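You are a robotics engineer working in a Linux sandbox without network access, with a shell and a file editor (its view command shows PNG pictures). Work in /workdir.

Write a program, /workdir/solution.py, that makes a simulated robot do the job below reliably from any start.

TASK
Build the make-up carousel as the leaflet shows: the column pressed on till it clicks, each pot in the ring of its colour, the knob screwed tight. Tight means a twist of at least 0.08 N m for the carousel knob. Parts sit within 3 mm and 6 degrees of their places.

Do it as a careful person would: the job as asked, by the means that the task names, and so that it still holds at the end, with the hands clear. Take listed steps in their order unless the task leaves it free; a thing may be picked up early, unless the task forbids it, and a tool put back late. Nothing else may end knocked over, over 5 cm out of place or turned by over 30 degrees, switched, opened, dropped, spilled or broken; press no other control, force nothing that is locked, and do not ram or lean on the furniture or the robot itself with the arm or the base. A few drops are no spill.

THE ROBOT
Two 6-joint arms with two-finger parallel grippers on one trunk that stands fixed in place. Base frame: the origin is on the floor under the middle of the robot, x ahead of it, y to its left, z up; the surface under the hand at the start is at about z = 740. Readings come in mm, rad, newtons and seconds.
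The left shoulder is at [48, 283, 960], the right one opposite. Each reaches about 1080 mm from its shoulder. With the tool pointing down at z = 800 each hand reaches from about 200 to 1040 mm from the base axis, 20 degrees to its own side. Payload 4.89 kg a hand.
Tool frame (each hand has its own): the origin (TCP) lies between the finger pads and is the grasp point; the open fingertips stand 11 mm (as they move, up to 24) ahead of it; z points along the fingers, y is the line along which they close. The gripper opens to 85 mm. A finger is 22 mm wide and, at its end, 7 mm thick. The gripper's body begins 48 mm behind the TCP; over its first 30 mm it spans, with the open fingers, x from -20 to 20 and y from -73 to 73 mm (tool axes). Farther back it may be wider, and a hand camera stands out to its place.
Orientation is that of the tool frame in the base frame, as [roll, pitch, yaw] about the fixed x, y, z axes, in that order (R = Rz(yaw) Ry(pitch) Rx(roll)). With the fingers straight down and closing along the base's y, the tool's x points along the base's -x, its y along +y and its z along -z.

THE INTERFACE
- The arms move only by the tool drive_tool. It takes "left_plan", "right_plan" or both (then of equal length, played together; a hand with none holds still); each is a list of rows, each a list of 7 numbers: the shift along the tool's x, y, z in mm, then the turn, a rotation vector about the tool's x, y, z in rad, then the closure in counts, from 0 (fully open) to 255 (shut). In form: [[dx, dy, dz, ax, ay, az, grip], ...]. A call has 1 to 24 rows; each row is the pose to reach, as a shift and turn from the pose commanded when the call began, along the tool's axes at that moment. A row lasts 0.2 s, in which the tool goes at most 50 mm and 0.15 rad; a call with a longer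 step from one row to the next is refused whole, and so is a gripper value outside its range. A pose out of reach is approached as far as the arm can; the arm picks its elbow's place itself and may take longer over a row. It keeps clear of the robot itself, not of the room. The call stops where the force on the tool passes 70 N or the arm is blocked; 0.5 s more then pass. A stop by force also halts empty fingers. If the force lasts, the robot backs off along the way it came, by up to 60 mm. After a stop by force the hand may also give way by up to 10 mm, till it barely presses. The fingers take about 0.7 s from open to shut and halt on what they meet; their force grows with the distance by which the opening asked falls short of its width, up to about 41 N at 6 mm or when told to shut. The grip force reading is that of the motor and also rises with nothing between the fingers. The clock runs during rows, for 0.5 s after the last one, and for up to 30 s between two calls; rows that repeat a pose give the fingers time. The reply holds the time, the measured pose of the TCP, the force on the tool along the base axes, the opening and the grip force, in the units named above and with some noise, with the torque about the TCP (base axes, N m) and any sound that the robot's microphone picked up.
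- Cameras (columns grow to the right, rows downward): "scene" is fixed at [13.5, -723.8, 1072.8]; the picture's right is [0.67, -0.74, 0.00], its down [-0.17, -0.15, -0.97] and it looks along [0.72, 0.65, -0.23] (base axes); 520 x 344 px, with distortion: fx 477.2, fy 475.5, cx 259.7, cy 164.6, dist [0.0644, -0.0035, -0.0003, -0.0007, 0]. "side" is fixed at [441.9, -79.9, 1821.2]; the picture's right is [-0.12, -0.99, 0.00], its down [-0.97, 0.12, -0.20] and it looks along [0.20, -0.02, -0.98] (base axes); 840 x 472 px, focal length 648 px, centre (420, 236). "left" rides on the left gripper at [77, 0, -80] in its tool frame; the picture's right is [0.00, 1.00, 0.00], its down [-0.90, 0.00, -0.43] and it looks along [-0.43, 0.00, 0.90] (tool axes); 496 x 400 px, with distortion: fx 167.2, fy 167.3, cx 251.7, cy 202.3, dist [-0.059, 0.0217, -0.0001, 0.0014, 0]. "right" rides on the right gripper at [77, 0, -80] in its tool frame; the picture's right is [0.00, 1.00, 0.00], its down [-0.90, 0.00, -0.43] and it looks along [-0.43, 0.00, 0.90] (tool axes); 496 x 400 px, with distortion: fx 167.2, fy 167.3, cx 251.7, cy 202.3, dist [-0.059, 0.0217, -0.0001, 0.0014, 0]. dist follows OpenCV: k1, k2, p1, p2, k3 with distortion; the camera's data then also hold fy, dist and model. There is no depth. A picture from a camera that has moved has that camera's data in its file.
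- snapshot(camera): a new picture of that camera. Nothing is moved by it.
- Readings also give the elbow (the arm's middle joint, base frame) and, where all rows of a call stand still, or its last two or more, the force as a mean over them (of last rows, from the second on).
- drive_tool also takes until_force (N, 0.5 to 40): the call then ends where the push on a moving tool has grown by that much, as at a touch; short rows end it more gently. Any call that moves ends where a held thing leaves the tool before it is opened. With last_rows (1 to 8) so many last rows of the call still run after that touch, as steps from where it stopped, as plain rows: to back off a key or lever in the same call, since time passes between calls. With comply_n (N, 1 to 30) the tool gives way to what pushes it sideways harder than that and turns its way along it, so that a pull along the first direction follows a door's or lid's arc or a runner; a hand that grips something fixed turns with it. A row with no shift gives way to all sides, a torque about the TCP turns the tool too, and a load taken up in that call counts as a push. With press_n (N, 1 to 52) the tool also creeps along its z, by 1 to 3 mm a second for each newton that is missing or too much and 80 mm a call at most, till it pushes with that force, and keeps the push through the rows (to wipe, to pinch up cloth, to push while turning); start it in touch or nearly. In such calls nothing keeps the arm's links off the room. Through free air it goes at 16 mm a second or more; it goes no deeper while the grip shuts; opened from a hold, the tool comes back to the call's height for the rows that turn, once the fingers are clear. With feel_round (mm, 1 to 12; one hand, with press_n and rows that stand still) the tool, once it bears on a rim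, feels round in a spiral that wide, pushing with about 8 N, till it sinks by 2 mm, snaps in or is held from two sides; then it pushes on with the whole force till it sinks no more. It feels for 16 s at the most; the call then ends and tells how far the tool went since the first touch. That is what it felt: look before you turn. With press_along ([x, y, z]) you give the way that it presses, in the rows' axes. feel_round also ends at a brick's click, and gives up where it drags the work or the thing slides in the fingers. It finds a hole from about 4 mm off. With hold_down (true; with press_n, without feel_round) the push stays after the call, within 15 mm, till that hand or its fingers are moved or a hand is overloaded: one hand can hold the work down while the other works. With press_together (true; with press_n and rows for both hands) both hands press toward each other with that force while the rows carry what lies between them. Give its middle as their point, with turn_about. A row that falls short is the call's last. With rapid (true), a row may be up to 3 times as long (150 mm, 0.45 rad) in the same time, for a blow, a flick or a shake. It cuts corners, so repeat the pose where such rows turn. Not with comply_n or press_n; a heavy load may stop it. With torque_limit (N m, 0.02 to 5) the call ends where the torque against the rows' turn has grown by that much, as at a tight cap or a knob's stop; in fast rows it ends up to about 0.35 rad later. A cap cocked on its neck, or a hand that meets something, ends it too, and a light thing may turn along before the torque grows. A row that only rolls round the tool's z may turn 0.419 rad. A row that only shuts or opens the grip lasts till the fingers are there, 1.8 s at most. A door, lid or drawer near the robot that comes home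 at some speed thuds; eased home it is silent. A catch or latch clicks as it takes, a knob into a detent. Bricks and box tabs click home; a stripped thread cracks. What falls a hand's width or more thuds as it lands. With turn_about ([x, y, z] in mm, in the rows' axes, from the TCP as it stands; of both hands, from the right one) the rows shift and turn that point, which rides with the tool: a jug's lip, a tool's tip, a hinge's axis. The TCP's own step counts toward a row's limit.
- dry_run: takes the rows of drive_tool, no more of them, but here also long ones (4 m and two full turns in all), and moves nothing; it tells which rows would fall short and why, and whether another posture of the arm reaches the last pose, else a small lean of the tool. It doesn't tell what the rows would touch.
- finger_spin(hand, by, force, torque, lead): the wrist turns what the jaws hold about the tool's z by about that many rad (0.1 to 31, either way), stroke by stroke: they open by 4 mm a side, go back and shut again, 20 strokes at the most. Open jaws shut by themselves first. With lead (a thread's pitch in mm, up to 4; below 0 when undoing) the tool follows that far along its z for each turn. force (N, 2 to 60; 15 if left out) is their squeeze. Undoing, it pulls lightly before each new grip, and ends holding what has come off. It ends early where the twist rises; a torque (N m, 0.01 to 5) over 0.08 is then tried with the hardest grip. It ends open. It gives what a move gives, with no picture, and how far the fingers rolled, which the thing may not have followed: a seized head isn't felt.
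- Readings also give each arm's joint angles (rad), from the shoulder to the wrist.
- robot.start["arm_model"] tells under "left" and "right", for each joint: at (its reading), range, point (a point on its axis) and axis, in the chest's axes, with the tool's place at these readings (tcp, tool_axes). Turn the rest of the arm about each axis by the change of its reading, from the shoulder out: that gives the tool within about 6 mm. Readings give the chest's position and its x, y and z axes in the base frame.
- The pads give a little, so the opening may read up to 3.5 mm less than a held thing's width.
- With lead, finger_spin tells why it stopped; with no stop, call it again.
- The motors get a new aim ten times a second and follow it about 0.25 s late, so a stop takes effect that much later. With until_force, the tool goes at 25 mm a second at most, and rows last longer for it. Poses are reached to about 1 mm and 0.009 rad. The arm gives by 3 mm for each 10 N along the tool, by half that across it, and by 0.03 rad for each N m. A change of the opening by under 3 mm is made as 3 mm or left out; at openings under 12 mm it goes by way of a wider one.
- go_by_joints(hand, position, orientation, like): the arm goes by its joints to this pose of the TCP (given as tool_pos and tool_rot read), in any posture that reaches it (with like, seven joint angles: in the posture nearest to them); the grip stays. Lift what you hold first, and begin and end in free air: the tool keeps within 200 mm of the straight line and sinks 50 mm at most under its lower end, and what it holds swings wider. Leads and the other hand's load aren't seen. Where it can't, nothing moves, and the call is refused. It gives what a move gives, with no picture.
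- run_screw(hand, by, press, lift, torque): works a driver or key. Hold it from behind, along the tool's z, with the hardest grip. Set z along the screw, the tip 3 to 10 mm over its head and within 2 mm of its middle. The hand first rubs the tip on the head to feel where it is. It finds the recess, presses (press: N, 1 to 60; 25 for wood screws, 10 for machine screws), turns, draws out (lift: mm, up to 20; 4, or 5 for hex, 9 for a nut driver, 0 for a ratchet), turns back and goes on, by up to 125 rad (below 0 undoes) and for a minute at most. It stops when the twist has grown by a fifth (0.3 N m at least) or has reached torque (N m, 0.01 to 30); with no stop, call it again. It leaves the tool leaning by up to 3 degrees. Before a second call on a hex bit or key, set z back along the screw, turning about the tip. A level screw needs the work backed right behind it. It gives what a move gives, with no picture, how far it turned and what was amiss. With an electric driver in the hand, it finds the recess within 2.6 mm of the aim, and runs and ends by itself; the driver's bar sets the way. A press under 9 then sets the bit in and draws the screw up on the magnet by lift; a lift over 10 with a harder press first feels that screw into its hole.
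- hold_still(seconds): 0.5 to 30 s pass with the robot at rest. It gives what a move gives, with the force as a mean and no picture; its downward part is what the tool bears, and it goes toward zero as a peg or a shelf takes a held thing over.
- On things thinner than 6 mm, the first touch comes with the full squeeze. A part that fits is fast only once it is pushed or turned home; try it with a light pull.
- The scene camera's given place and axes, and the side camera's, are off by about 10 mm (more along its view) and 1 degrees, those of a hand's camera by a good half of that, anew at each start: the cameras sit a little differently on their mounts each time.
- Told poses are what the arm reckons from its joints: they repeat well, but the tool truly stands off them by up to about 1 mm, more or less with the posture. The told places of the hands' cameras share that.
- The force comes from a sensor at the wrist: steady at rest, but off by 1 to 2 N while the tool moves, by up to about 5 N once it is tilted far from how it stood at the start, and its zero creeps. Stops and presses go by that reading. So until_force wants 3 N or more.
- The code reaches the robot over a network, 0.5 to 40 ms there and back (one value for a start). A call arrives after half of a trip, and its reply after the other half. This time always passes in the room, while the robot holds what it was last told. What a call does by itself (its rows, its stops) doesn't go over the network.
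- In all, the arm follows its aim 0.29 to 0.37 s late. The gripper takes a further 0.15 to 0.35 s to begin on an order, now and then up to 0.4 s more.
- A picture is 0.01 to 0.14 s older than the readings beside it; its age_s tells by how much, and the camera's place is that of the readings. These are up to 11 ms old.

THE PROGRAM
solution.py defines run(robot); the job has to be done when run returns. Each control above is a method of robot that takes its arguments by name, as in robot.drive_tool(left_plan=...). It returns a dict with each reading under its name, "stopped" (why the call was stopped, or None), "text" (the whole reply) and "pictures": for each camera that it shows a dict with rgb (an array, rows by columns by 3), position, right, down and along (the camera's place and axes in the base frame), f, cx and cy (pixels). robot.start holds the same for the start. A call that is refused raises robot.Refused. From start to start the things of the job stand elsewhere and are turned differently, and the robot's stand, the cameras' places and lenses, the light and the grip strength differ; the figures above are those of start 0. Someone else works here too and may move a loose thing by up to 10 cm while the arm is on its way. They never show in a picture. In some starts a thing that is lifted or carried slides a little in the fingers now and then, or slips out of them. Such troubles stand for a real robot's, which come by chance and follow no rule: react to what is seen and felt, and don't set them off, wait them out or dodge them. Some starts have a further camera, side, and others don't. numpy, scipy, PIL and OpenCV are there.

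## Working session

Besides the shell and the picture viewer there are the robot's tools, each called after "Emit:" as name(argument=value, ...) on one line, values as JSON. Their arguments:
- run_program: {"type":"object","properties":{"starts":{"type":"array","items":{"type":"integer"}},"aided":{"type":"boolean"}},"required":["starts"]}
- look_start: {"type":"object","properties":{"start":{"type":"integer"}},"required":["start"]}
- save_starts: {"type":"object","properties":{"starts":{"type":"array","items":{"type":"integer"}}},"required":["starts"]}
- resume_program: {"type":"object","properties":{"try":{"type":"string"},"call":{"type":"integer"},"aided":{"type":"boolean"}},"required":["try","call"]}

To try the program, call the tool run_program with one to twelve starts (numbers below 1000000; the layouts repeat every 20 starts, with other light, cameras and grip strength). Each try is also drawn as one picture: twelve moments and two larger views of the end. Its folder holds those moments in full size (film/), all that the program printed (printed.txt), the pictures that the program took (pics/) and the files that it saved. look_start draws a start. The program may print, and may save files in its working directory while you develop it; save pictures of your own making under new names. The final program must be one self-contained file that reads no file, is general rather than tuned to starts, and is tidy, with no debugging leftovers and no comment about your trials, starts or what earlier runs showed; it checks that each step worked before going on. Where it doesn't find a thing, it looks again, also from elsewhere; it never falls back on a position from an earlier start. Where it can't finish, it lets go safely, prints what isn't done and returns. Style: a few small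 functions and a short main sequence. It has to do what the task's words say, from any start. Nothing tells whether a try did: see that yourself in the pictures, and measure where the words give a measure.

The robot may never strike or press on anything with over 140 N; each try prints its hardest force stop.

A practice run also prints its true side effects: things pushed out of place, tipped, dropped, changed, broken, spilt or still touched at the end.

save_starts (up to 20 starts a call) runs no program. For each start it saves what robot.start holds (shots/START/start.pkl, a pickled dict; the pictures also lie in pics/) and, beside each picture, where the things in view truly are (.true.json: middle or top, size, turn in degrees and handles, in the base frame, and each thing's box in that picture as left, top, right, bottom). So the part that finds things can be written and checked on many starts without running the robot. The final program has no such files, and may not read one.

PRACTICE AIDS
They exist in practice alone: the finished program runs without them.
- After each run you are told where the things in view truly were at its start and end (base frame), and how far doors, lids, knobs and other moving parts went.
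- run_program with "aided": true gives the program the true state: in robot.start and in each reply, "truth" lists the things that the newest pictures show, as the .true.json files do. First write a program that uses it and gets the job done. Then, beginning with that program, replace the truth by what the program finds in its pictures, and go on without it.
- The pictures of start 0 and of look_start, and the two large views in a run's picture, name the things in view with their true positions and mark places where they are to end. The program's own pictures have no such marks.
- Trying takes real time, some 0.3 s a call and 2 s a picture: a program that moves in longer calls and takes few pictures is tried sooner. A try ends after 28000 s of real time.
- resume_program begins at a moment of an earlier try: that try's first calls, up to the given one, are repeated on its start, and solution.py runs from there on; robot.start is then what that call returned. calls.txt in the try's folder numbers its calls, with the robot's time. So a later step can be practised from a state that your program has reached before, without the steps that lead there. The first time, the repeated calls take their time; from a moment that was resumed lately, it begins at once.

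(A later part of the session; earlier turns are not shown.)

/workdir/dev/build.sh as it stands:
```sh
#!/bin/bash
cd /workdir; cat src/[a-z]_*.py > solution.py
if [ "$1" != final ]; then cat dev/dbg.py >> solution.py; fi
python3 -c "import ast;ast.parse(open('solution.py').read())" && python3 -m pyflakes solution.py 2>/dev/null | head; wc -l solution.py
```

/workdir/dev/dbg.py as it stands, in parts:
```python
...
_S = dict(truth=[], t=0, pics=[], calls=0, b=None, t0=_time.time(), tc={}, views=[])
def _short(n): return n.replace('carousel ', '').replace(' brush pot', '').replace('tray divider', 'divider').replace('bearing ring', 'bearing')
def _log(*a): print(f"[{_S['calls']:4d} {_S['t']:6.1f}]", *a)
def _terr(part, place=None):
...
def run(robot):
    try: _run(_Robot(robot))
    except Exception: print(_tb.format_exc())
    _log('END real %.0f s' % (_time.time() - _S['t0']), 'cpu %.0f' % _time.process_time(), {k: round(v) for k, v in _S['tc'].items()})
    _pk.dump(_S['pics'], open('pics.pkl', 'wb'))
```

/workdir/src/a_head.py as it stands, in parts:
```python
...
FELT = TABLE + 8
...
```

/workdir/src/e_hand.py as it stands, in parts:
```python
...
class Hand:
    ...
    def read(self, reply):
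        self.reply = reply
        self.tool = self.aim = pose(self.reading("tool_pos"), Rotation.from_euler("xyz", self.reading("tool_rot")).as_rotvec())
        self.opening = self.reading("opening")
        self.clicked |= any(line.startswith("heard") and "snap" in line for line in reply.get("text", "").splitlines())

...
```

Emit:
run_program(starts=[0,21,42,66,88,111], aided=true)

```text
start 0: the program ran to its end; ended at 103 s after 58 calls; force stops 0; side effects: none; picture: runs/018_start0/film.png
truly, at the start (base frame, mm): carousel foot middle [645.0, -39.0, 774.0], turned 16.0 degrees; bearing ring middle [517.0, -46.0, 755.0], turned -87.0 degrees; large carousel tray middle [756.0, 238.0, 771.0], turned -94.0 degrees; tray divider middle [790.0, 12.0, 771.0], turned 0.0 degrees; tray divider middle [790.0, -36.0, 771.0], turned 0.0 degrees; tray divider middle [790.0, -84.0, 771.0], turned 0.0 degrees; tray divider middle [790.0, -132.0, 771.0], turned 0.0 degrees; small carousel tray middle [736.0, -364.0, 773.0], turned -156.0 degrees; teal brush pot middle [503.0, -254.0, 762.0], turned 121.0 degrees; purple brush pot middle [630.0, -174.0, 772.0], turned -93.0 degrees; yellow brush pot middle [538.0, -440.0, 764.0], turned 99.0 degrees; carousel column middle [560.0, 165.0, 817.0], turned -90.0 degrees; carousel knob middle [448.0, 212.0, 755.0], turned 122.0 degrees; carousel parts board middle [675.0, -60.0, 750.0], turned -90.0 degrees; carousel leaflet middle [970.0, -60.0, 873.0], turned -90.0 degrees
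truly, at the end (base frame, mm): carousel foot middle [645.0, -39.0, 774.0], turned 16.0 degrees; bearing ring middle [517.0, -46.0, 755.0], turned -87.0 degrees; large carousel tray middle [756.0, 238.0, 771.0], turned -94.0 degrees; tray divider middle [790.0, 12.0, 771.0], turned 0.0 degrees; tray divider middle [790.0, -36.0, 771.0], turned 0.0 degrees; tray divider middle [790.0, -84.0, 771.0], turned 0.0 degrees; tray divider middle [790.0, -132.0, 771.0], turned 0.0 degrees; small carousel tray middle [736.0, -364.0, 773.0], turned -156.0 degrees; teal brush pot middle [503.0, -254.0, 762.0], turned 121.0 degrees; purple brush pot middle [630.0, -174.0, 772.0], turned -93.0 degrees; yellow brush pot middle [538.0, -440.0, 764.0], turned 99.0 degrees; carousel column middle [560.0, 165.0, 817.0], turned -90.0 degrees; carousel knob middle [448.0, 212.0, 755.0], turned 122.0 degrees; carousel parts board middle [675.0, -60.0, 750.0], turned -90.0 degrees; carousel leaflet middle [970.0, -60.0, 873.0], turned -90.0 degrees
[  34   54.5] calibrated right [ 4.5 -1.4 -0.5 -0.   0.1  0.2]
[  51   83.0] calibrated left [ -3.9  -0.9 -10.5  -0.2  -0.    0.4]
[  51   83.0] stock [675.5 -60.5] foot 645,-40 bearing 519,-46 large tray 755,239 divider 790,-133 divider 790,12 divider 790,-85 divider 791,-37 column 558,163 small tray 735,-363 yellow 538,-441 purple 630,-177 teal 504,-254 knob 448,208
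Traceback (most recent call last):
  File "solution.py", line 1335, in run
    try: _run(_Robot(robot))
         ~~~~^^^^^^^^^^^^^^^
  File "solution.py", line 1251, in run
    builder.keep_trying(builder.place_foot)
    ~~~~~~~~~~~~~~~~~~~^^^^^^^^^^^^^^^^^^^^
  File "solution.py", line 1240, in keep_trying
    return step(*arguments)
  File "solution.py", line 1128, in place_foot
    views = self.find(foot)
  File "solution.py", line 1299, in g
    r = f(self, *a, **k)
  File "solution.py", line 1005, in find
    place = self.recognise(part, spot, views)
  File "solution.py", line 986, in recognise
    for guesses in searches + [[part.place[:3, 3]]] * (part.place[2, 3] > FELT + 10):
                              ~~~~~~~~~~~~~~~~~~~~~~^~~~~~~~~~~~~~~~~~~~~~~~~~~~~~~~
TypeError: can't multiply sequence by non-int of type 'numpy.bool'

[  58  103.3] END real 141 s cpu 17 {'drive_tool': 99, 'snapshot': 16}

start 21: the program ran to its end; ended at 102 s after 58 calls; force stops 0; side effects: none; picture: runs/018_start21/film.png
truly, at the start (base frame, mm): carousel foot middle [606.0, -62.0, 774.0], turned 81.0 degrees; bearing ring middle [560.0, 90.0, 755.0], turned -90.0 degrees; large carousel tray middle [726.0, 218.0, 771.0], turned 60.0 degrees; tray divider middle [790.0, 12.0, 771.0], turned 0.0 degrees; tray divider middle [790.0, -36.0, 771.0], turned 0.0 degrees; tray divider middle [790.0, -84.0, 771.0], turned 0.0 degrees; tray divider middle [790.0, -132.0, 771.0], turned 0.0 degrees; small carousel tray middle [670.0, -301.0, 773.0], turned -7.0 degrees; teal brush pot middle [537.0, -245.0, 765.0], turned -70.0 degrees; purple brush pot middle [661.0, -462.0, 757.0], turned 7.0 degrees; yellow brush pot middle [475.0, -434.0, 760.0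], turned 86.0 degrees; carousel column middle [560.0, 165.0, 817.0], turned -90.0 degrees; carousel knob middle [388.0, 225.0, 755.0], turned -31.0 degrees; carousel parts board middle [675.0, -60.0, 750.0], turned -90.0 degrees
truly, at the end (base frame, mm): carousel foot middle [606.0, -62.0, 774.0], turned 81.0 degrees; bearing ring middle [560.0, 90.0, 755.0], turned -90.0 degrees; large carousel tray middle [726.0, 218.0, 771.0], turned 60.0 degrees; tray divider middle [790.0, 12.0, 771.0], turned 0.0 degrees; tray divider middle [790.0, -36.0, 771.0], turned 0.0 degrees; tray divider middle [790.0, -84.0, 771.0], turned 0.0 degrees; tray divider middle [790.0, -132.0, 771.0], turned 0.0 degrees; small carousel tray middle [670.0, -301.0, 773.0], turned -7.0 degrees; teal brush pot middle [537.0, -245.0, 765.0], turned -70.0 degrees; purple brush pot middle [661.0, -462.0, 757.0], turned 7.0 degrees; yellow brush pot middle [475.0, -434.0, 760.0], turned 86.0 degrees; carousel column middle [560.0, 165.0, 817.0], turned -90.0 degrees; carousel knob middle [388.0, 225.0, 755.0], turned -31.0 degrees; carousel parts board middle [675.0, -60.0, 750.0], turned -90.0 degrees; carousel leaflet middle [970.0, -60.0, 873.0], turned -90.0 degrees
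[  34   53.7] calibrated right [ -1.9   1.8 -12.2  -0.5   0.4  -0. ]
[  51   82.1] calibrated left [ 4.3 -0.6  0.9  0.9  0.5  0.3]
[  51   82.1] stock [672.5 -60.5] foot 604,-62 bearing 558,91 large tray 726,220 divider 789,-132 divider 789,13 divider 789,-35 divider 787,-84 column 556,164 small tray 670,-300 yellow 474,-435 purple 659,-462 teal 538,-244 knob 389,221
Traceback (most recent call last):
  File "solution.py", line 1335, in run
    try: _run(_Robot(robot))
         ~~~~^^^^^^^^^^^^^^^
  File "solution.py", line 1251, in run
    builder.keep_trying(builder.place_foot)
    ~~~~~~~~~~~~~~~~~~~^^^^^^^^^^^^^^^^^^^^
  File "solution.py", line 1240, in keep_trying
    return step(*arguments)
  File "solution.py", line 1128, in place_foot
    views = self.find(foot)
  File "solution.py", line 1299, in g
    r = f(self, *a, **k)
  File "solution.py", line 1005, in find
    place = self.recognise(part, spot, views)
  File "solution.py", line 986, in recognise
    for guesses in searches + [[part.place[:3, 3]]] * (part.place[2, 3] > FELT + 10):
                              ~~~~~~~~~~~~~~~~~~~~~~^~~~~~~~~~~~~~~~~~~~~~~~~~~~~~~~
TypeError: can't multiply sequence by non-int of type 'numpy.bool'

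[  58  102.2] END real 126 s cpu 17 {'drive_tool': 93, 'snapshot': 15}

start 42: the program ran to its end; ended at 103 s after 58 calls; force stops 0; side effects: none; picture: runs/018_start42/film.png
truly, at the start (base frame, mm): carousel foot middle [630.0, -194.0, 774.0], turned -93.0 degrees; bearing ring middle [747.0, -171.0, 755.0], turned -80.0 degrees; large carousel tray middle [811.0, 170.0, 771.0], turned -168.0 degrees; tray divider middle [890.0, -88.0, 771.0], turned 0.0 degrees; tray divider middle [890.0, -136.0, 771.0], turned 0.0 degrees; tray divider middle [890.0, -184.0, 771.0], turned 0.0 degrees; tray divider middle [890.0, -232.0, 771.0], turned 0.0 degrees; small carousel tray middle [831.0, -443.0, 773.0], turned -127.0 degrees; teal brush pot middle [670.0, -310.0, 765.0], turned -90.0 degrees; purple brush pot middle [629.0, -376.0, 772.0], turned 10.0 degrees; yellow brush pot middle [673.0, -535.0, 765.0], turned 105.0 degrees; carousel column middle [660.0, 65.0, 817.0], turned -90.0 degrees; carousel knob middle [538.0, 169.0, 755.0], turned -138.0 degrees
truly, at the end (base frame, mm): carousel foot middle [630.0, -194.0, 774.0], turned -93.0 degrees; bearing ring middle [747.0, -171.0, 755.0], turned -80.0 degrees; large carousel tray middle [811.0, 170.0, 771.0], turned -168.0 degrees; tray divider middle [890.0, -88.0, 771.0], turned 0.0 degrees; tray divider middle [890.0, -136.0, 771.0], turned 0.0 degrees; tray divider middle [890.0, -184.0, 771.0], turned 0.0 degrees; tray divider middle [890.0, -232.0, 771.0], turned 0.0 degrees; small carousel tray middle [831.0, -443.0, 773.0], turned -127.0 degrees; teal brush pot middle [670.0, -310.0, 765.0], turned -90.0 degrees; purple brush pot middle [629.0, -376.0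, 772.0], turned 10.0 degrees; yellow brush pot middle [673.0, -535.0, 765.0], turned 105.0 degrees; carousel column middle [660.0, 65.0, 817.0], turned -90.0 degrees; carousel knob middle [538.0, 169.0, 755.0], turned -138.0 degrees; carousel parts board middle [775.0, -160.0, 750.0], turned -90.0 degrees
[  34   53.9] calibrated right [-4.8 -4.5  1.1  0.4  0.   0.4]
[  51   82.7] calibrated left [-3.5  4.5 -0.6 -0.3 -0.1  0.7]
[  51   82.7] stock [ 774.5 -159.5] foot 631,-193 bearing 747,-170 large tray 813,172 divider 890,-231 divider 889,-182 divider 887,-86 divider 888,-134 column 658,70 small tray 831,-440 yellow 673,-536 purple 630,-375 teal 671,-308 knob 537,168
Traceback (most recent call last):
  File "solution.py", line 1335, in run
    try: _run(_Robot(robot))
         ~~~~^^^^^^^^^^^^^^^
  File "solution.py", line 1251, in run
    builder.keep_trying(builder.place_foot)
    ~~~~~~~~~~~~~~~~~~~^^^^^^^^^^^^^^^^^^^^
  File "solution.py", line 1240, in keep_trying
    return step(*arguments)
  File "solution.py", line 1128, in place_foot
    views = self.find(foot)
  File "solution.py", line 1299, in g
    r = f(self, *a, **k)
  File "solution.py", line 1005, in find
    place = self.recognise(part, spot, views)
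  File "solution.py", line 986, in recognise
    for guesses in searches + [[part.place[:3, 3]]] * (part.place[2, 3] > FELT + 10):
                              ~~~~~~~~~~~~~~~~~~~~~~^~~~~~~~~~~~~~~~~~~~~~~~~~~~~~~~
TypeError: can't multiply sequence by non-int of type 'numpy.bool'

[  58  103.3] END real 131 s cpu 17 {'drive_tool': 96, 'snapshot': 16}

start 66: the program ran to its end; ended at 107 s after 58 calls; force stops 0; side effects: none; picture: runs/018_start66/film.png
truly, at the start (base frame, mm): carousel foot middle [593.0, -89.0, 774.0], turned 180.0 degrees; bearing ring middle [501.0, 140.0, 755.0], turned -87.0 degrees; large carousel tray middle [652.0, 232.0, 771.0], turned -87.0 degrees; tray divider middle [735.0, 73.0, 771.0], turned 3.0 degrees; tray divider middle [737.0, 25.0, 771.0], turned 3.0 degrees; tray divider middle [739.0, -23.0, 771.0], turned 3.0 degrees; tray divider middle [742.0, -71.0, 771.0], turned 3.0 degrees; small carousel tray middle [660.0, -307.0, 773.0], turned -165.0 degrees; teal brush pot middle [461.0, -225.0, 762.0], turned -158.0 degrees; purple brush pot middle [428.0, -146.0, 757.0], turned -89.0 degrees; yellow brush pot middle [481.0, -332.0, 768.0], turned -76.0 degrees; carousel column middle [497.0, 214.0, 817.0], turned -87.0 degrees; carousel knob middle [519.0, 349.0, 763.0], turned -137.0 degrees; carousel parts board middle [623.0, -5.0, 750.0], turned -87.0 degrees; carousel leaflet middle [920.0, -10.0, 873.0], turned -90.0 degrees
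truly, at the end (base frame, mm): carousel foot middle [593.0, -89.0, 774.0], turned 180.0 degrees; bearing ring middle [501.0, 140.0, 755.0], turned -87.0 degrees; large carousel tray middle [652.0, 232.0, 771.0], turned -87.0 degrees; tray divider middle [735.0, 73.0, 771.0], turned 3.0 degrees; tray divider middle [737.0, 25.0, 771.0], turned 3.0 degrees; tray divider middle [739.0, -23.0, 771.0], turned 3.0 degrees; tray divider middle [742.0, -71.0, 771.0], turned 3.0 degrees; small carousel tray middle [660.0, -307.0, 773.0], turned -165.0 degrees; teal brush pot middle [461.0, -225.0, 762.0], turned -158.0 degrees; purple brush pot middle [428.0, -146.0, 757.0], turned -89.0 degrees; yellow brush pot middle [481.0, -332.0, 768.0], turned -76.0 degrees; carousel column middle [497.0, 214.0, 817.0], turned -87.0 degrees; carousel knob middle [519.0, 349.0, 763.0], turned -137.0 degrees; carousel parts board middle [623.0, -5.0, 750.0], turned -87.0 degrees; carousel leaflet middle [920.0, -10.0, 873.0], turned -90.0 degrees
[  34   56.7] calibrated right [-1.7 -1.3  6.5  0.7 -0.1  1.2]
[  51   86.0] calibrated left [-1.3 -1.9  7.8 -0.1  0.4 -0.5]
[  51   86.0] stock [623.   -3.9] foot 594,-89 bearing 501,140 large tray 653,234 divider 734,74 divider 742,-71 divider 737,26 divider 742,-23 column 499,210 small tray 661,-305 yellow 483,-327 purple 427,-145 teal 462,-225 knob 519,351
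Traceback (most recent call last):
  File "solution.py", line 1335, in run
    try: _run(_Robot(robot))
         ~~~~^^^^^^^^^^^^^^^
  File "solution.py", line 1251, in run
    builder.keep_trying(builder.place_foot)
    ~~~~~~~~~~~~~~~~~~~^^^^^^^^^^^^^^^^^^^^
  File "solution.py", line 1240, in keep_trying
    return step(*arguments)
  File "solution.py", line 1128, in place_foot
    views = self.find(foot)
  File "solution.py", line 1299, in g
    r = f(self, *a, **k)
  File "solution.py", line 1005, in find
    place = self.recognise(part, spot, views)
  File "solution.py", line 986, in recognise
    for guesses in searches + [[part.place[:3, 3]]] * (part.place[2, 3] > FELT + 10):
                              ~~~~~~~~~~~~~~~~~~~~~~^~~~~~~~~~~~~~~~~~~~~~~~~~~~~~~~
TypeError: can't multiply sequence by non-int of type 'numpy.bool'

[  58  106.9] END real 141 s cpu 17 {'drive_tool': 98, 'snapshot': 17}

start 88: the program ran to its end; ended at 100 s after 57 calls; force stops 0; side effects: none; picture: runs/018_start88/film.png
truly, at the start (base frame, mm): carousel foot middle [573.0, 58.0, 774.0], turned 87.0 degrees; bearing ring middle [515.0, 173.0, 755.0], turned 8.0 degrees; large carousel tray middle [643.0, 385.0, 771.0], turned -83.0 degrees; tray divider middle [740.0, 112.0, 771.0], turned 0.0 degrees; tray divider middle [740.0, 64.0, 771.0], turned 0.0 degrees; tray divider middle [740.0, 16.0, 771.0], turned 0.0 degrees; tray divider middle [740.0, -32.0, 771.0], turned 0.0 degrees; small carousel tray middle [671.0, -197.0, 773.0], turned -166.0 degrees; teal brush pot middle [508.0, -75.0, 765.0], turned 168.0 degrees; purple brush pot middle [485.0, -189.0, 772.0], turned -161.0 degrees; yellow brush pot middle [405.0, -228.0, 760.0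], turned 141.0 degrees; carousel column middle [510.0, 265.0, 817.0], turned -90.0 degrees; carousel knob middle [485.0, 453.0, 755.0], turned -38.0 degrees; carousel parts board middle [625.0, 40.0, 750.0], turned -90.0 degrees
truly, at the end (base frame, mm): carousel foot middle [573.0, 58.0, 774.0], turned 87.0 degrees; bearing ring middle [515.0, 173.0, 755.0], turned 8.0 degrees; large carousel tray middle [643.0, 385.0, 771.0], turned -83.0 degrees; tray divider middle [740.0, 112.0, 771.0], turned 0.0 degrees; tray divider middle [740.0, 64.0, 771.0], turned 0.0 degrees; tray divider middle [740.0, 16.0, 771.0], turned 0.0 degrees; tray divider middle [740.0, -32.0, 771.0], turned 0.0 degrees; small carousel tray middle [671.0, -197.0, 773.0], turned -166.0 degrees; teal brush pot middle [508.0, -75.0, 765.0], turned 168.0 degrees; purple brush pot middle [485.0, -189.0, 772.0], turned -161.0 degrees; yellow brush pot middle [405.0, -228.0, 760.0], turned 141.0 degrees; carousel column middle [510.0, 265.0, 817.0], turned -90.0 degrees; carousel knob middle [485.0, 453.0, 755.0], turned -38.0 degrees; carousel parts board middle [625.0, 40.0, 750.0], turned -90.0 degrees; carousel leaflet middle [920.0, 40.0, 873.0], turned -90.0 degrees
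[  34   56.5] calibrated right [ 5.2  6.1  4.2  0.8  0.1 -0.6]
[  51   85.1] calibrated left [ 0.9  5.8 -6.2 -1.1  0.7 -0.1]
[  51   85.1] stock [623.  40.] foot 573,58 bearing 514,173 large tray 644,385 divider 738,112 divider 738,-33 divider 740,63 divider 739,15 column 509,263 small tray 671,-196 yellow 403,-227 purple 485,-192 teal 508,-76 knob 483,447
Traceback (most recent call last):
  File "solution.py", line 1335, in run
    try: _run(_Robot(robot))
         ~~~~^^^^^^^^^^^^^^^
  File "solution.py", line 1251, in run
    builder.keep_trying(builder.place_foot)
    ~~~~~~~~~~~~~~~~~~~^^^^^^^^^^^^^^^^^^^^
  File "solution.py", line 1240, in keep_trying
    return step(*arguments)
  File "solution.py", line 1128, in place_foot
    views = self.find(foot)
  File "solution.py", line 1299, in g
    r = f(self, *a, **k)
  File "solution.py", line 1005, in find
    place = self.recognise(part, spot, views)
  File "solution.py", line 986, in recognise
    for guesses in searches + [[part.place[:3, 3]]] * (part.place[2, 3] > FELT + 10):
                              ~~~~~~~~~~~~~~~~~~~~~~^~~~~~~~~~~~~~~~~~~~~~~~~~~~~~~~
TypeError: can't multiply sequence by non-int of type 'numpy.bool'

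[  57  100.3] END real 136 s cpu 17 {'drive_tool': 94, 'snapshot': 16}

start 111: the program ran to its end; ended at 105 s after 58 calls; force stops 0; side effects: none; picture: runs/018_start111/film.png
truly, at the start (base frame, mm): carousel foot middle [697.0, -46.0, 774.0], turned 84.0 degrees; bearing ring middle [562.0, 25.0, 754.0], turned 138.0 degrees; large carousel tray middle [782.0, 217.0, 771.0], turned -95.0 degrees; tray divider middle [840.0, 62.0, 771.0], turned 0.0 degrees; tray divider middle [840.0, 14.0, 771.0], turned 0.0 degrees; tray divider middle [840.0, -34.0, 771.0], turned 0.0 degrees; tray divider middle [840.0, -82.0, 771.0], turned 0.0 degrees; small carousel tray middle [783.0, -326.0, 773.0], turned -61.0 degrees; teal brush pot middle [567.0, -177.0, 765.0], turned 162.0 degrees; purple brush pot middle [672.0, -160.0, 772.0], turned 112.0 degrees; yellow brush pot middle [465.0, -290.0, 760.0], turned -23.0 degrees; carousel column middle [610.0, 215.0, 817.0], turned -90.0 degrees; carousel knob middle [513.0, 267.0, 755.0], turned 61.0 degrees; carousel parts board middle [725.0, -10.0, 750.0], turned -90.0 degrees
truly, at the end (base frame, mm): carousel foot middle [697.0, -46.0, 774.0], turned 84.0 degrees; bearing ring middle [562.0, 25.0, 754.0], turned 138.0 degrees; large carousel tray middle [782.0, 217.0, 771.0], turned -95.0 degrees; tray divider middle [840.0, 62.0, 771.0], turned 0.0 degrees; tray divider middle [840.0, 14.0, 771.0], turned 0.0 degrees; tray divider middle [840.0, -34.0, 771.0], turned 0.0 degrees; tray divider middle [840.0, -82.0, 771.0], turned 0.0 degrees; small carousel tray middle [783.0, -326.0, 773.0], turned -61.0 degrees; teal brush pot middle [567.0, -177.0, 765.0], turned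 162.0 degrees; purple brush pot middle [672.0, -160.0, 772.0], turned 112.0 degrees; yellow brush pot middle [465.0, -290.0, 760.0], turned -23.0 degrees; carousel column middle [610.0, 215.0, 817.0], turned -90.0 degrees; carousel knob middle [513.0, 267.0, 755.0], turned 61.0 degrees; carousel parts board middle [725.0, -10.0, 750.0], turned -90.0 degrees; carousel leaflet middle [1020.0, -10.0, 873.0], turned -90.0 degrees
[  34   55.1] calibrated right [-1.9  8.   3.9  1.   1.2 -0.4]
[  51   84.0] calibrated left [ 1.2  4.6 -3.1 -0.2  0.4  0.2]
[  51   84.0] stock [725.   -9.5] foot 696,-46 bearing 560,26 large tray 782,218 divider 836,62 divider 839,-83 divider 838,14 divider 838,-34 column 606,212 small tray 784,-326 yellow 465,-286 purple 671,-163 teal 569,-178 knob 510,262
Traceback (most recent call last):
  File "solution.py", line 1335, in run
    try: _run(_Robot(robot))
         ~~~~^^^^^^^^^^^^^^^
  File "solution.py", line 1251, in run
    builder.keep_trying(builder.place_foot)
    ~~~~~~~~~~~~~~~~~~~^^^^^^^^^^^^^^^^^^^^
  File "solution.py", line 1240, in keep_trying
    return step(*arguments)
  File "solution.py", line 1128, in place_foot
    views = self.find(foot)
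  File "solution.py", line 1299, in g
    r = f(self, *a, **k)
  File "solution.py", line 1005, in find
    place = self.recognise(part, spot, views)
  File "solution.py", line 986, in recognise
    for guesses in searches + [[part.place[:3, 3]]] * (part.place[2, 3] > FELT + 10):
                              ~~~~~~~~~~~~~~~~~~~~~~^~~~~~~~~~~~~~~~~~~~~~~~~~~~~~~~
TypeError: can't multiply sequence by non-int of type 'numpy.bool'

[  58  105.1] END real 132 s cpu 17 {'drive_tool': 99, 'snapshot': 16}
```

```bash
cd /workdir; python3 - <<'EOF'
def sub(f, a, b, n=1):
    s=open(f).read(); assert a in s, (f,a); open(f,'w').write(s.replace(a,b,n))
sub('src/g_job.py','''        for guesses in searches + [[part.place[:3, 3]]] * (part.place[2, 3] > FELT + 10):
''','''        if part.place[2, 3] > FELT + 10:
            searches.append([part.place[:3, 3]])
        for guesses in searches:
''')
sub('dev/dbg.py','''def _log(*a): print(f"[{_S['calls']:4d} {_S['t']:6.1f}]", *a)''','''_print = print
def _log(*a):
    with open('log.txt', 'a') as f: _print(f"[{_S['calls']:4d} {_S['t']:6.1f}]", *a, file=f)
def print(*a): _log('PRINT', *a); _print(f"[{_S['calls']}]", *a)''')
sub('dev/dbg.py','''print(_tb.format_exc())''','''print(_tb.format_exc()[-700:])''')
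EOF
dev/build.sh
```

```text
1343 solution.py
```

Emit:
run_program(starts=[0,21,42,66,88,111], aided=true)

```text
start 0: the program ran to its end; ended at 359 s after 213 calls; force stops 0; side effects: none; picture: runs/019_start0/film.png
truly, at the start (base frame, mm): carousel foot middle [645.0, -39.0, 774.0], turned 16.0 degrees; bearing ring middle [517.0, -46.0, 755.0], turned -87.0 degrees; large carousel tray middle [756.0, 238.0, 771.0], turned -94.0 degrees; tray divider middle [790.0, 12.0, 771.0], turned 0.0 degrees; tray divider middle [790.0, -36.0, 771.0], turned 0.0 degrees; tray divider middle [790.0, -84.0, 771.0], turned 0.0 degrees; tray divider middle [790.0, -132.0, 771.0], turned 0.0 degrees; small carousel tray middle [736.0, -364.0, 773.0], turned -156.0 degrees; teal brush pot middle [503.0, -254.0, 762.0], turned 121.0 degrees; purple brush pot middle [630.0, -174.0, 772.0], turned -93.0 degrees; yellow brush pot middle [538.0, -440.0, 764.0], turned 99.0 degrees; carousel column middle [560.0, 165.0, 817.0], turned -90.0 degrees; carousel knob middle [448.0, 212.0, 755.0], turned 122.0 degrees; carousel parts board middle [675.0, -60.0, 750.0], turned -90.0 degrees; carousel leaflet middle [970.0, -60.0, 873.0], turned -90.0 degrees
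truly, at the end (base frame, mm): carousel foot middle [645.0, -39.0, 774.0], turned 17.0 degrees; bearing ring middle [645.0, -40.0, 771.0], turned -90.0 degrees; large carousel tray middle [645.0, -39.0, 801.0], turned -93.0 degrees; tray divider middle [790.0, 12.0, 771.0], turned 0.0 degrees; tray divider middle [790.0, -36.0, 771.0], turned 0.0 degrees; tray divider middle [790.0, -84.0, 771.0], turned 0.0 degrees; tray divider middle [699.0, -42.0, 813.0], turned -3.0 degrees; small carousel tray middle [736.0, -364.0, 773.0], turned -156.0 degrees; teal brush pot middle [503.0, -254.0, 762.0], turned 121.0 degrees; purple brush pot middle [630.0, -174.0, 772.0], turned -93.0 degrees; yellow brush pot middle [538.0, -440.0, 764.0], turned 99.0 degrees; carousel column middle [560.0, 165.0, 817.0], turned -90.0 degrees; carousel knob middle [448.0, 212.0, 755.0], turned 122.0 degrees
[142] Trying again: the divider doesn't go into its place.
[180] Trying again: the divider doesn't sit right.
[199] Trying again: there is no room to grip the divider.
[205] Trying again: there is no room to grip the divider.
[211] Not finished: there is no room to grip the divider. Not fitted: divider, divider, divider, divider, column, small tray, yellow, purple, teal, knob

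start 21: the program ran to its end; ended at 698 s after 428 calls; force stops 0; side effects: none; picture: runs/019_start21/film.png
truly, at the start (base frame, mm): carousel foot middle [606.0, -62.0, 774.0], turned 81.0 degrees; bearing ring middle [560.0, 90.0, 755.0], turned -90.0 degrees; large carousel tray middle [726.0, 218.0, 771.0], turned 60.0 degrees; tray divider middle [790.0, 12.0, 771.0], turned 0.0 degrees; tray divider middle [790.0, -36.0, 771.0], turned 0.0 degrees; tray divider middle [790.0, -84.0, 771.0], turned 0.0 degrees; tray divider middle [790.0, -132.0, 771.0], turned 0.0 degrees; small carousel tray middle [670.0, -301.0, 773.0], turned -7.0 degrees; teal brush pot middle [537.0, -245.0, 765.0], turned -70.0 degrees; purple brush pot middle [661.0, -462.0, 757.0], turned 7.0 degrees; yellow brush pot middle [475.0, -434.0, 760.0], turned 86.0 degrees; carousel column middle [560.0, 165.0, 817.0], turned -90.0 degrees; carousel knob middle [388.0, 225.0, 755.0], turned -31.0 degrees; carousel parts board middle [675.0, -60.0, 750.0], turned -90.0 degrees
truly, at the end (base frame, mm): carousel foot middle [606.0, -62.0, 774.0], turned 81.0 degrees; bearing ring middle [606.0, -62.0, 771.0], turned -165.0 degrees; large carousel tray middle [606.0, -61.0, 801.0], turned 55.0 degrees; tray divider middle [635.0, -19.0, 805.0], turned 55.0 degrees; tray divider middle [563.0, -31.0, 805.0], turned -35.0 degrees; tray divider middle [570.0, -104.0, 805.0], turned 46.0 degrees; tray divider middle [649.0, -92.0, 805.0], turned -35.0 degrees; small carousel tray middle [605.0, -61.0, 912.0], turned -4.0 degrees; teal brush pot middle [537.0, -245.0, 765.0], turned -70.0 degrees; purple brush pot middle [645.0, -42.0, 915.0], turned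 6.0 degrees; yellow brush pot middle [569.0, -36.0, 911.0], turned 55.0 degrees; carousel column middle [606.0, -61.0, 881.0], turned -96.0 degrees; carousel knob middle [388.0, 225.0, 755.0], turned -31.0 degrees
[240] Trying again: the left hand was stopped on its way.
[334] Trying again: the purple doesn't sit right.
[357] Trying again: the purple doesn't sit right.
[380] Trying again: the purple doesn't sit right.
[403] Trying again: the purple doesn't sit right.
[426] Not finished: the purple doesn't sit right. Not fitted: purple, teal, knob

start 42: the program ran to its end; ended at 244 s after 169 calls; force stops 0; side effects: none; picture: runs/019_start42/film.png
truly, at the start (base frame, mm): carousel foot middle [630.0, -194.0, 774.0], turned -93.0 degrees; bearing ring middle [747.0, -171.0, 755.0], turned -80.0 degrees; large carousel tray middle [811.0, 170.0, 771.0], turned -168.0 degrees; tray divider middle [890.0, -88.0, 771.0], turned 0.0 degrees; tray divider middle [890.0, -136.0, 771.0], turned 0.0 degrees; tray divider middle [890.0, -184.0, 771.0], turned 0.0 degrees; tray divider middle [890.0, -232.0, 771.0], turned 0.0 degrees; small carousel tray middle [831.0, -443.0, 773.0], turned -127.0 degrees; teal brush pot middle [670.0, -310.0, 765.0], turned -90.0 degrees; purple brush pot middle [629.0, -376.0, 772.0], turned 10.0 degrees; yellow brush pot middle [673.0, -535.0, 765.0], turned 105.0 degrees; carousel column middle [660.0, 65.0, 817.0], turned -90.0 degrees; carousel knob middle [538.0, 169.0, 755.0], turned -138.0 degrees
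truly, at the end (base frame, mm): carousel foot middle [561.0, -79.0, 770.0], turned -104.0 degrees; bearing ring middle [747.0, -171.0, 755.0], turned -80.0 degrees; large carousel tray middle [811.0, 170.0, 771.0], turned -168.0 degrees; tray divider middle [890.0, -88.0, 771.0], turned 0.0 degrees; tray divider middle [890.0, -136.0, 771.0], turned 0.0 degrees; tray divider middle [890.0, -184.0, 771.0], turned 0.0 degrees; tray divider middle [890.0, -232.0, 771.0], turned 0.0 degrees; small carousel tray middle [831.0, -443.0, 773.0], turned -127.0 degrees; teal brush pot middle [670.0, -310.0, 765.0], turned -90.0 degrees; purple brush pot middle [629.0, -376.0, 772.0], turned 10.0 degrees; yellow brush pot middle [673.0, -535.0, 765.0], turned 105.0 degrees; carousel column middle [660.0, 65.0, 817.0], turned -90.0 degrees; carousel knob middle [538.0, 169.0, 755.0], turned -138.0 degrees
[75] Trying again: the foot doesn't stand level.
[98] Trying again: the foot doesn't stand level.
[121] Trying again: the foot doesn't stand level.
[144] Trying again: the foot doesn't stand level.
[167] Not finished: the foot doesn't stand level. Not fitted: foot, bearing, large tray, divider, divider, divider, divider, column, small tray, yellow, purple, teal, knob

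start 66: the program ran to its end; ended at 1114 s after 535 calls; force stops 0; side effects: none; picture: runs/019_start66/film.png
truly, at the start (base frame, mm): carousel foot middle [593.0, -89.0, 774.0], turned 180.0 degrees; bearing ring middle [501.0, 140.0, 755.0], turned -87.0 degrees; large carousel tray middle [652.0, 232.0, 771.0], turned -87.0 degrees; tray divider middle [735.0, 73.0, 771.0], turned 3.0 degrees; tray divider middle [737.0, 25.0, 771.0], turned 3.0 degrees; tray divider middle [739.0, -23.0, 771.0], turned 3.0 degrees; tray divider middle [742.0, -71.0, 771.0], turned 3.0 degrees; small carousel tray middle [660.0, -307.0, 773.0], turned -165.0 degrees; teal brush pot middle [461.0, -225.0, 762.0], turned -158.0 degrees; purple brush pot middle [428.0, -146.0, 757.0], turned -89.0 degrees; yellow brush pot middle [481.0, -332.0, 768.0], turned -76.0 degrees; carousel column middle [497.0, 214.0, 817.0], turned -87.0 degrees; carousel knob middle [519.0, 349.0, 763.0], turned -137.0 degrees; carousel parts board middle [623.0, -5.0, 750.0], turned -87.0 degrees; carousel leaflet middle [920.0, -10.0, 873.0], turned -90.0 degrees
truly, at the end (base frame, mm): carousel foot middle [593.0, -89.0, 774.0], turned 180.0 degrees; bearing ring middle [593.0, -89.0, 771.0], turned -165.0 degrees; large carousel tray middle [593.0, -89.0, 801.0], turned -97.0 degrees; tray divider middle [645.0, -95.0, 805.0], turned -7.0 degrees; tray divider middle [541.0, -83.0, 805.0], turned -7.0 degrees; tray divider middle [582.0, -142.0, 805.0], turned -106.0 degrees; tray divider middle [599.0, -37.0, 805.0], turned -97.0 degrees; small carousel tray middle [593.0, -88.0, 912.0], turned -178.0 degrees; teal brush pot middle [591.0, -44.0, 908.0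], turned 110.0 degrees; purple brush pot middle [555.0, -111.0, 915.0], turned -150.0 degrees; yellow brush pot middle [631.0, -109.0, 911.0], turned -90.0 degrees; carousel column middle [593.0, -89.0, 881.0], turned -110.0 degrees; carousel knob middle [593.0, -89.0, 954.0], turned -150.0 degrees
[216] Trying again: the divider is no longer where it was.
[234] Trying again: the divider doesn't go into its place.
[292] Trying again: the left hand was stopped on its way.
[311] Trying again: the small tray slipped out of the fingers.
[431] Trying again: the teal doesn't go into its place.
[533] The carousel is built.

start 88: the program ran to its end; ended at 1206 s after 590 calls; force stops 0; side effects: none; picture: runs/019_start88/film.png
truly, at the start (base frame, mm): carousel foot middle [573.0, 58.0, 774.0], turned 87.0 degrees; bearing ring middle [515.0, 173.0, 755.0], turned 8.0 degrees; large carousel tray middle [643.0, 385.0, 771.0], turned -83.0 degrees; tray divider middle [740.0, 112.0, 771.0], turned 0.0 degrees; tray divider middle [740.0, 64.0, 771.0], turned 0.0 degrees; tray divider middle [740.0, 16.0, 771.0], turned 0.0 degrees; tray divider middle [740.0, -32.0, 771.0], turned 0.0 degrees; small carousel tray middle [671.0, -197.0, 773.0], turned -166.0 degrees; teal brush pot middle [508.0, -75.0, 765.0], turned 168.0 degrees; purple brush pot middle [485.0, -189.0, 772.0], turned -161.0 degrees; yellow brush pot middle [405.0, -228.0, 760.0], turned 141.0 degrees; carousel column middle [510.0, 265.0, 817.0], turned -90.0 degrees; carousel knob middle [485.0, 453.0, 755.0], turned -38.0 degrees; carousel parts board middle [625.0, 40.0, 750.0], turned -90.0 degrees
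truly, at the end (base frame, mm): carousel foot middle [571.0, 60.0, 774.0], turned 87.0 degrees; bearing ring middle [570.0, 59.0, 771.0], turned -82.0 degrees; large carousel tray middle [570.0, 59.0, 801.0], turned -105.0 degrees; tray divider middle [620.0, 46.0, 805.0], turned -15.0 degrees; tray divider middle [583.0, 110.0, 805.0], turned -105.0 degrees; tray divider middle [557.0, 9.0, 805.0], turned -105.0 degrees; tray divider middle [520.0, 73.0, 805.0], turned -15.0 degrees; small carousel tray middle [570.0, 60.0, 912.0], turned 176.0 degrees; teal brush pot middle [573.0, 104.0, 908.0], turned 39.0 degrees; purple brush pot middle [531.0, 41.0, 915.0], turned -151.0 degrees; yellow brush pot middle [607.0, 35.0, 911.0], turned 118.0 degrees; carousel column middle [570.0, 59.0, 881.0], turned -108.0 degrees; carousel knob middle [570.0, 59.0, 954.0], turned 176.0 degrees
[190] Trying again: the divider doesn't sit right.
[220] Trying again: the divider doesn't sit right.
[243] Trying again: the divider doesn't sit right.
[284] Trying again: the divider doesn't go into its place.
[344] Trying again: the left hand was stopped on its way.
[510] Trying again: the knob doesn't go into its place.
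[588] The carousel is built.

start 111: the program ran to its end; ended at 1140 s after 559 calls; force stops 0; side effects: none; picture: runs/019_start111/film.png
truly, at the start (base frame, mm): carousel foot middle [697.0, -46.0, 774.0], turned 84.0 degrees; bearing ring middle [562.0, 25.0, 754.0], turned 138.0 degrees; large carousel tray middle [782.0, 217.0, 771.0], turned -95.0 degrees; tray divider middle [840.0, 62.0, 771.0], turned 0.0 degrees; tray divider middle [840.0, 14.0, 771.0], turned 0.0 degrees; tray divider middle [840.0, -34.0, 771.0], turned 0.0 degrees; tray divider middle [840.0, -82.0, 771.0], turned 0.0 degrees; small carousel tray middle [783.0, -326.0, 773.0], turned -61.0 degrees; teal brush pot middle [567.0, -177.0, 765.0], turned 162.0 degrees; purple brush pot middle [672.0, -160.0, 772.0], turned 112.0 degrees; yellow brush pot middle [465.0, -290.0, 760.0], turned -23.0 degrees; carousel column middle [610.0, 215.0, 817.0], turned -90.0 degrees; carousel knob middle [513.0, 267.0, 755.0], turned 61.0 degrees; carousel parts board middle [725.0, -10.0, 750.0], turned -90.0 degrees
truly, at the end (base frame, mm): carousel foot middle [674.0, -21.0, 774.0], turned 84.0 degrees; bearing ring middle [674.0, -20.0, 771.0], turned 133.0 degrees; large carousel tray middle [674.0, -21.0, 801.0], turned -99.0 degrees; tray divider middle [725.0, -30.0, 805.0], turned -9.0 degrees; tray divider middle [623.0, -13.0, 805.0], turned -9.0 degrees; tray divider middle [666.0, -73.0, 805.0], turned 81.0 degrees; tray divider middle [683.0, 30.0, 805.0], turned 80.0 degrees; small carousel tray middle [674.0, -21.0, 912.0], turned -63.0 degrees; teal brush pot middle [635.0, -40.0, 908.0], turned 174.0 degrees; purple brush pot middle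 [710.0, -45.0, 915.0], turned 47.0 degrees; yellow brush pot middle [676.0, 23.0, 911.0], turned 60.0 degrees; carousel column middle [674.0, -21.0, 881.0], turned -84.0 degrees; carousel knob middle [674.0, -21.0, 954.0], turned -111.0 degrees
[201] Trying again: the divider doesn't go into its place.
[297] Trying again: the left hand was stopped on its way.
[322] Trying again: the small tray slipped out of the fingers.
[394] Trying again: the purple doesn't sit right.
[417] Trying again: the purple doesn't sit right.
[440] Trying again: the purple doesn't sit right.
[557] The carousel is built.
```

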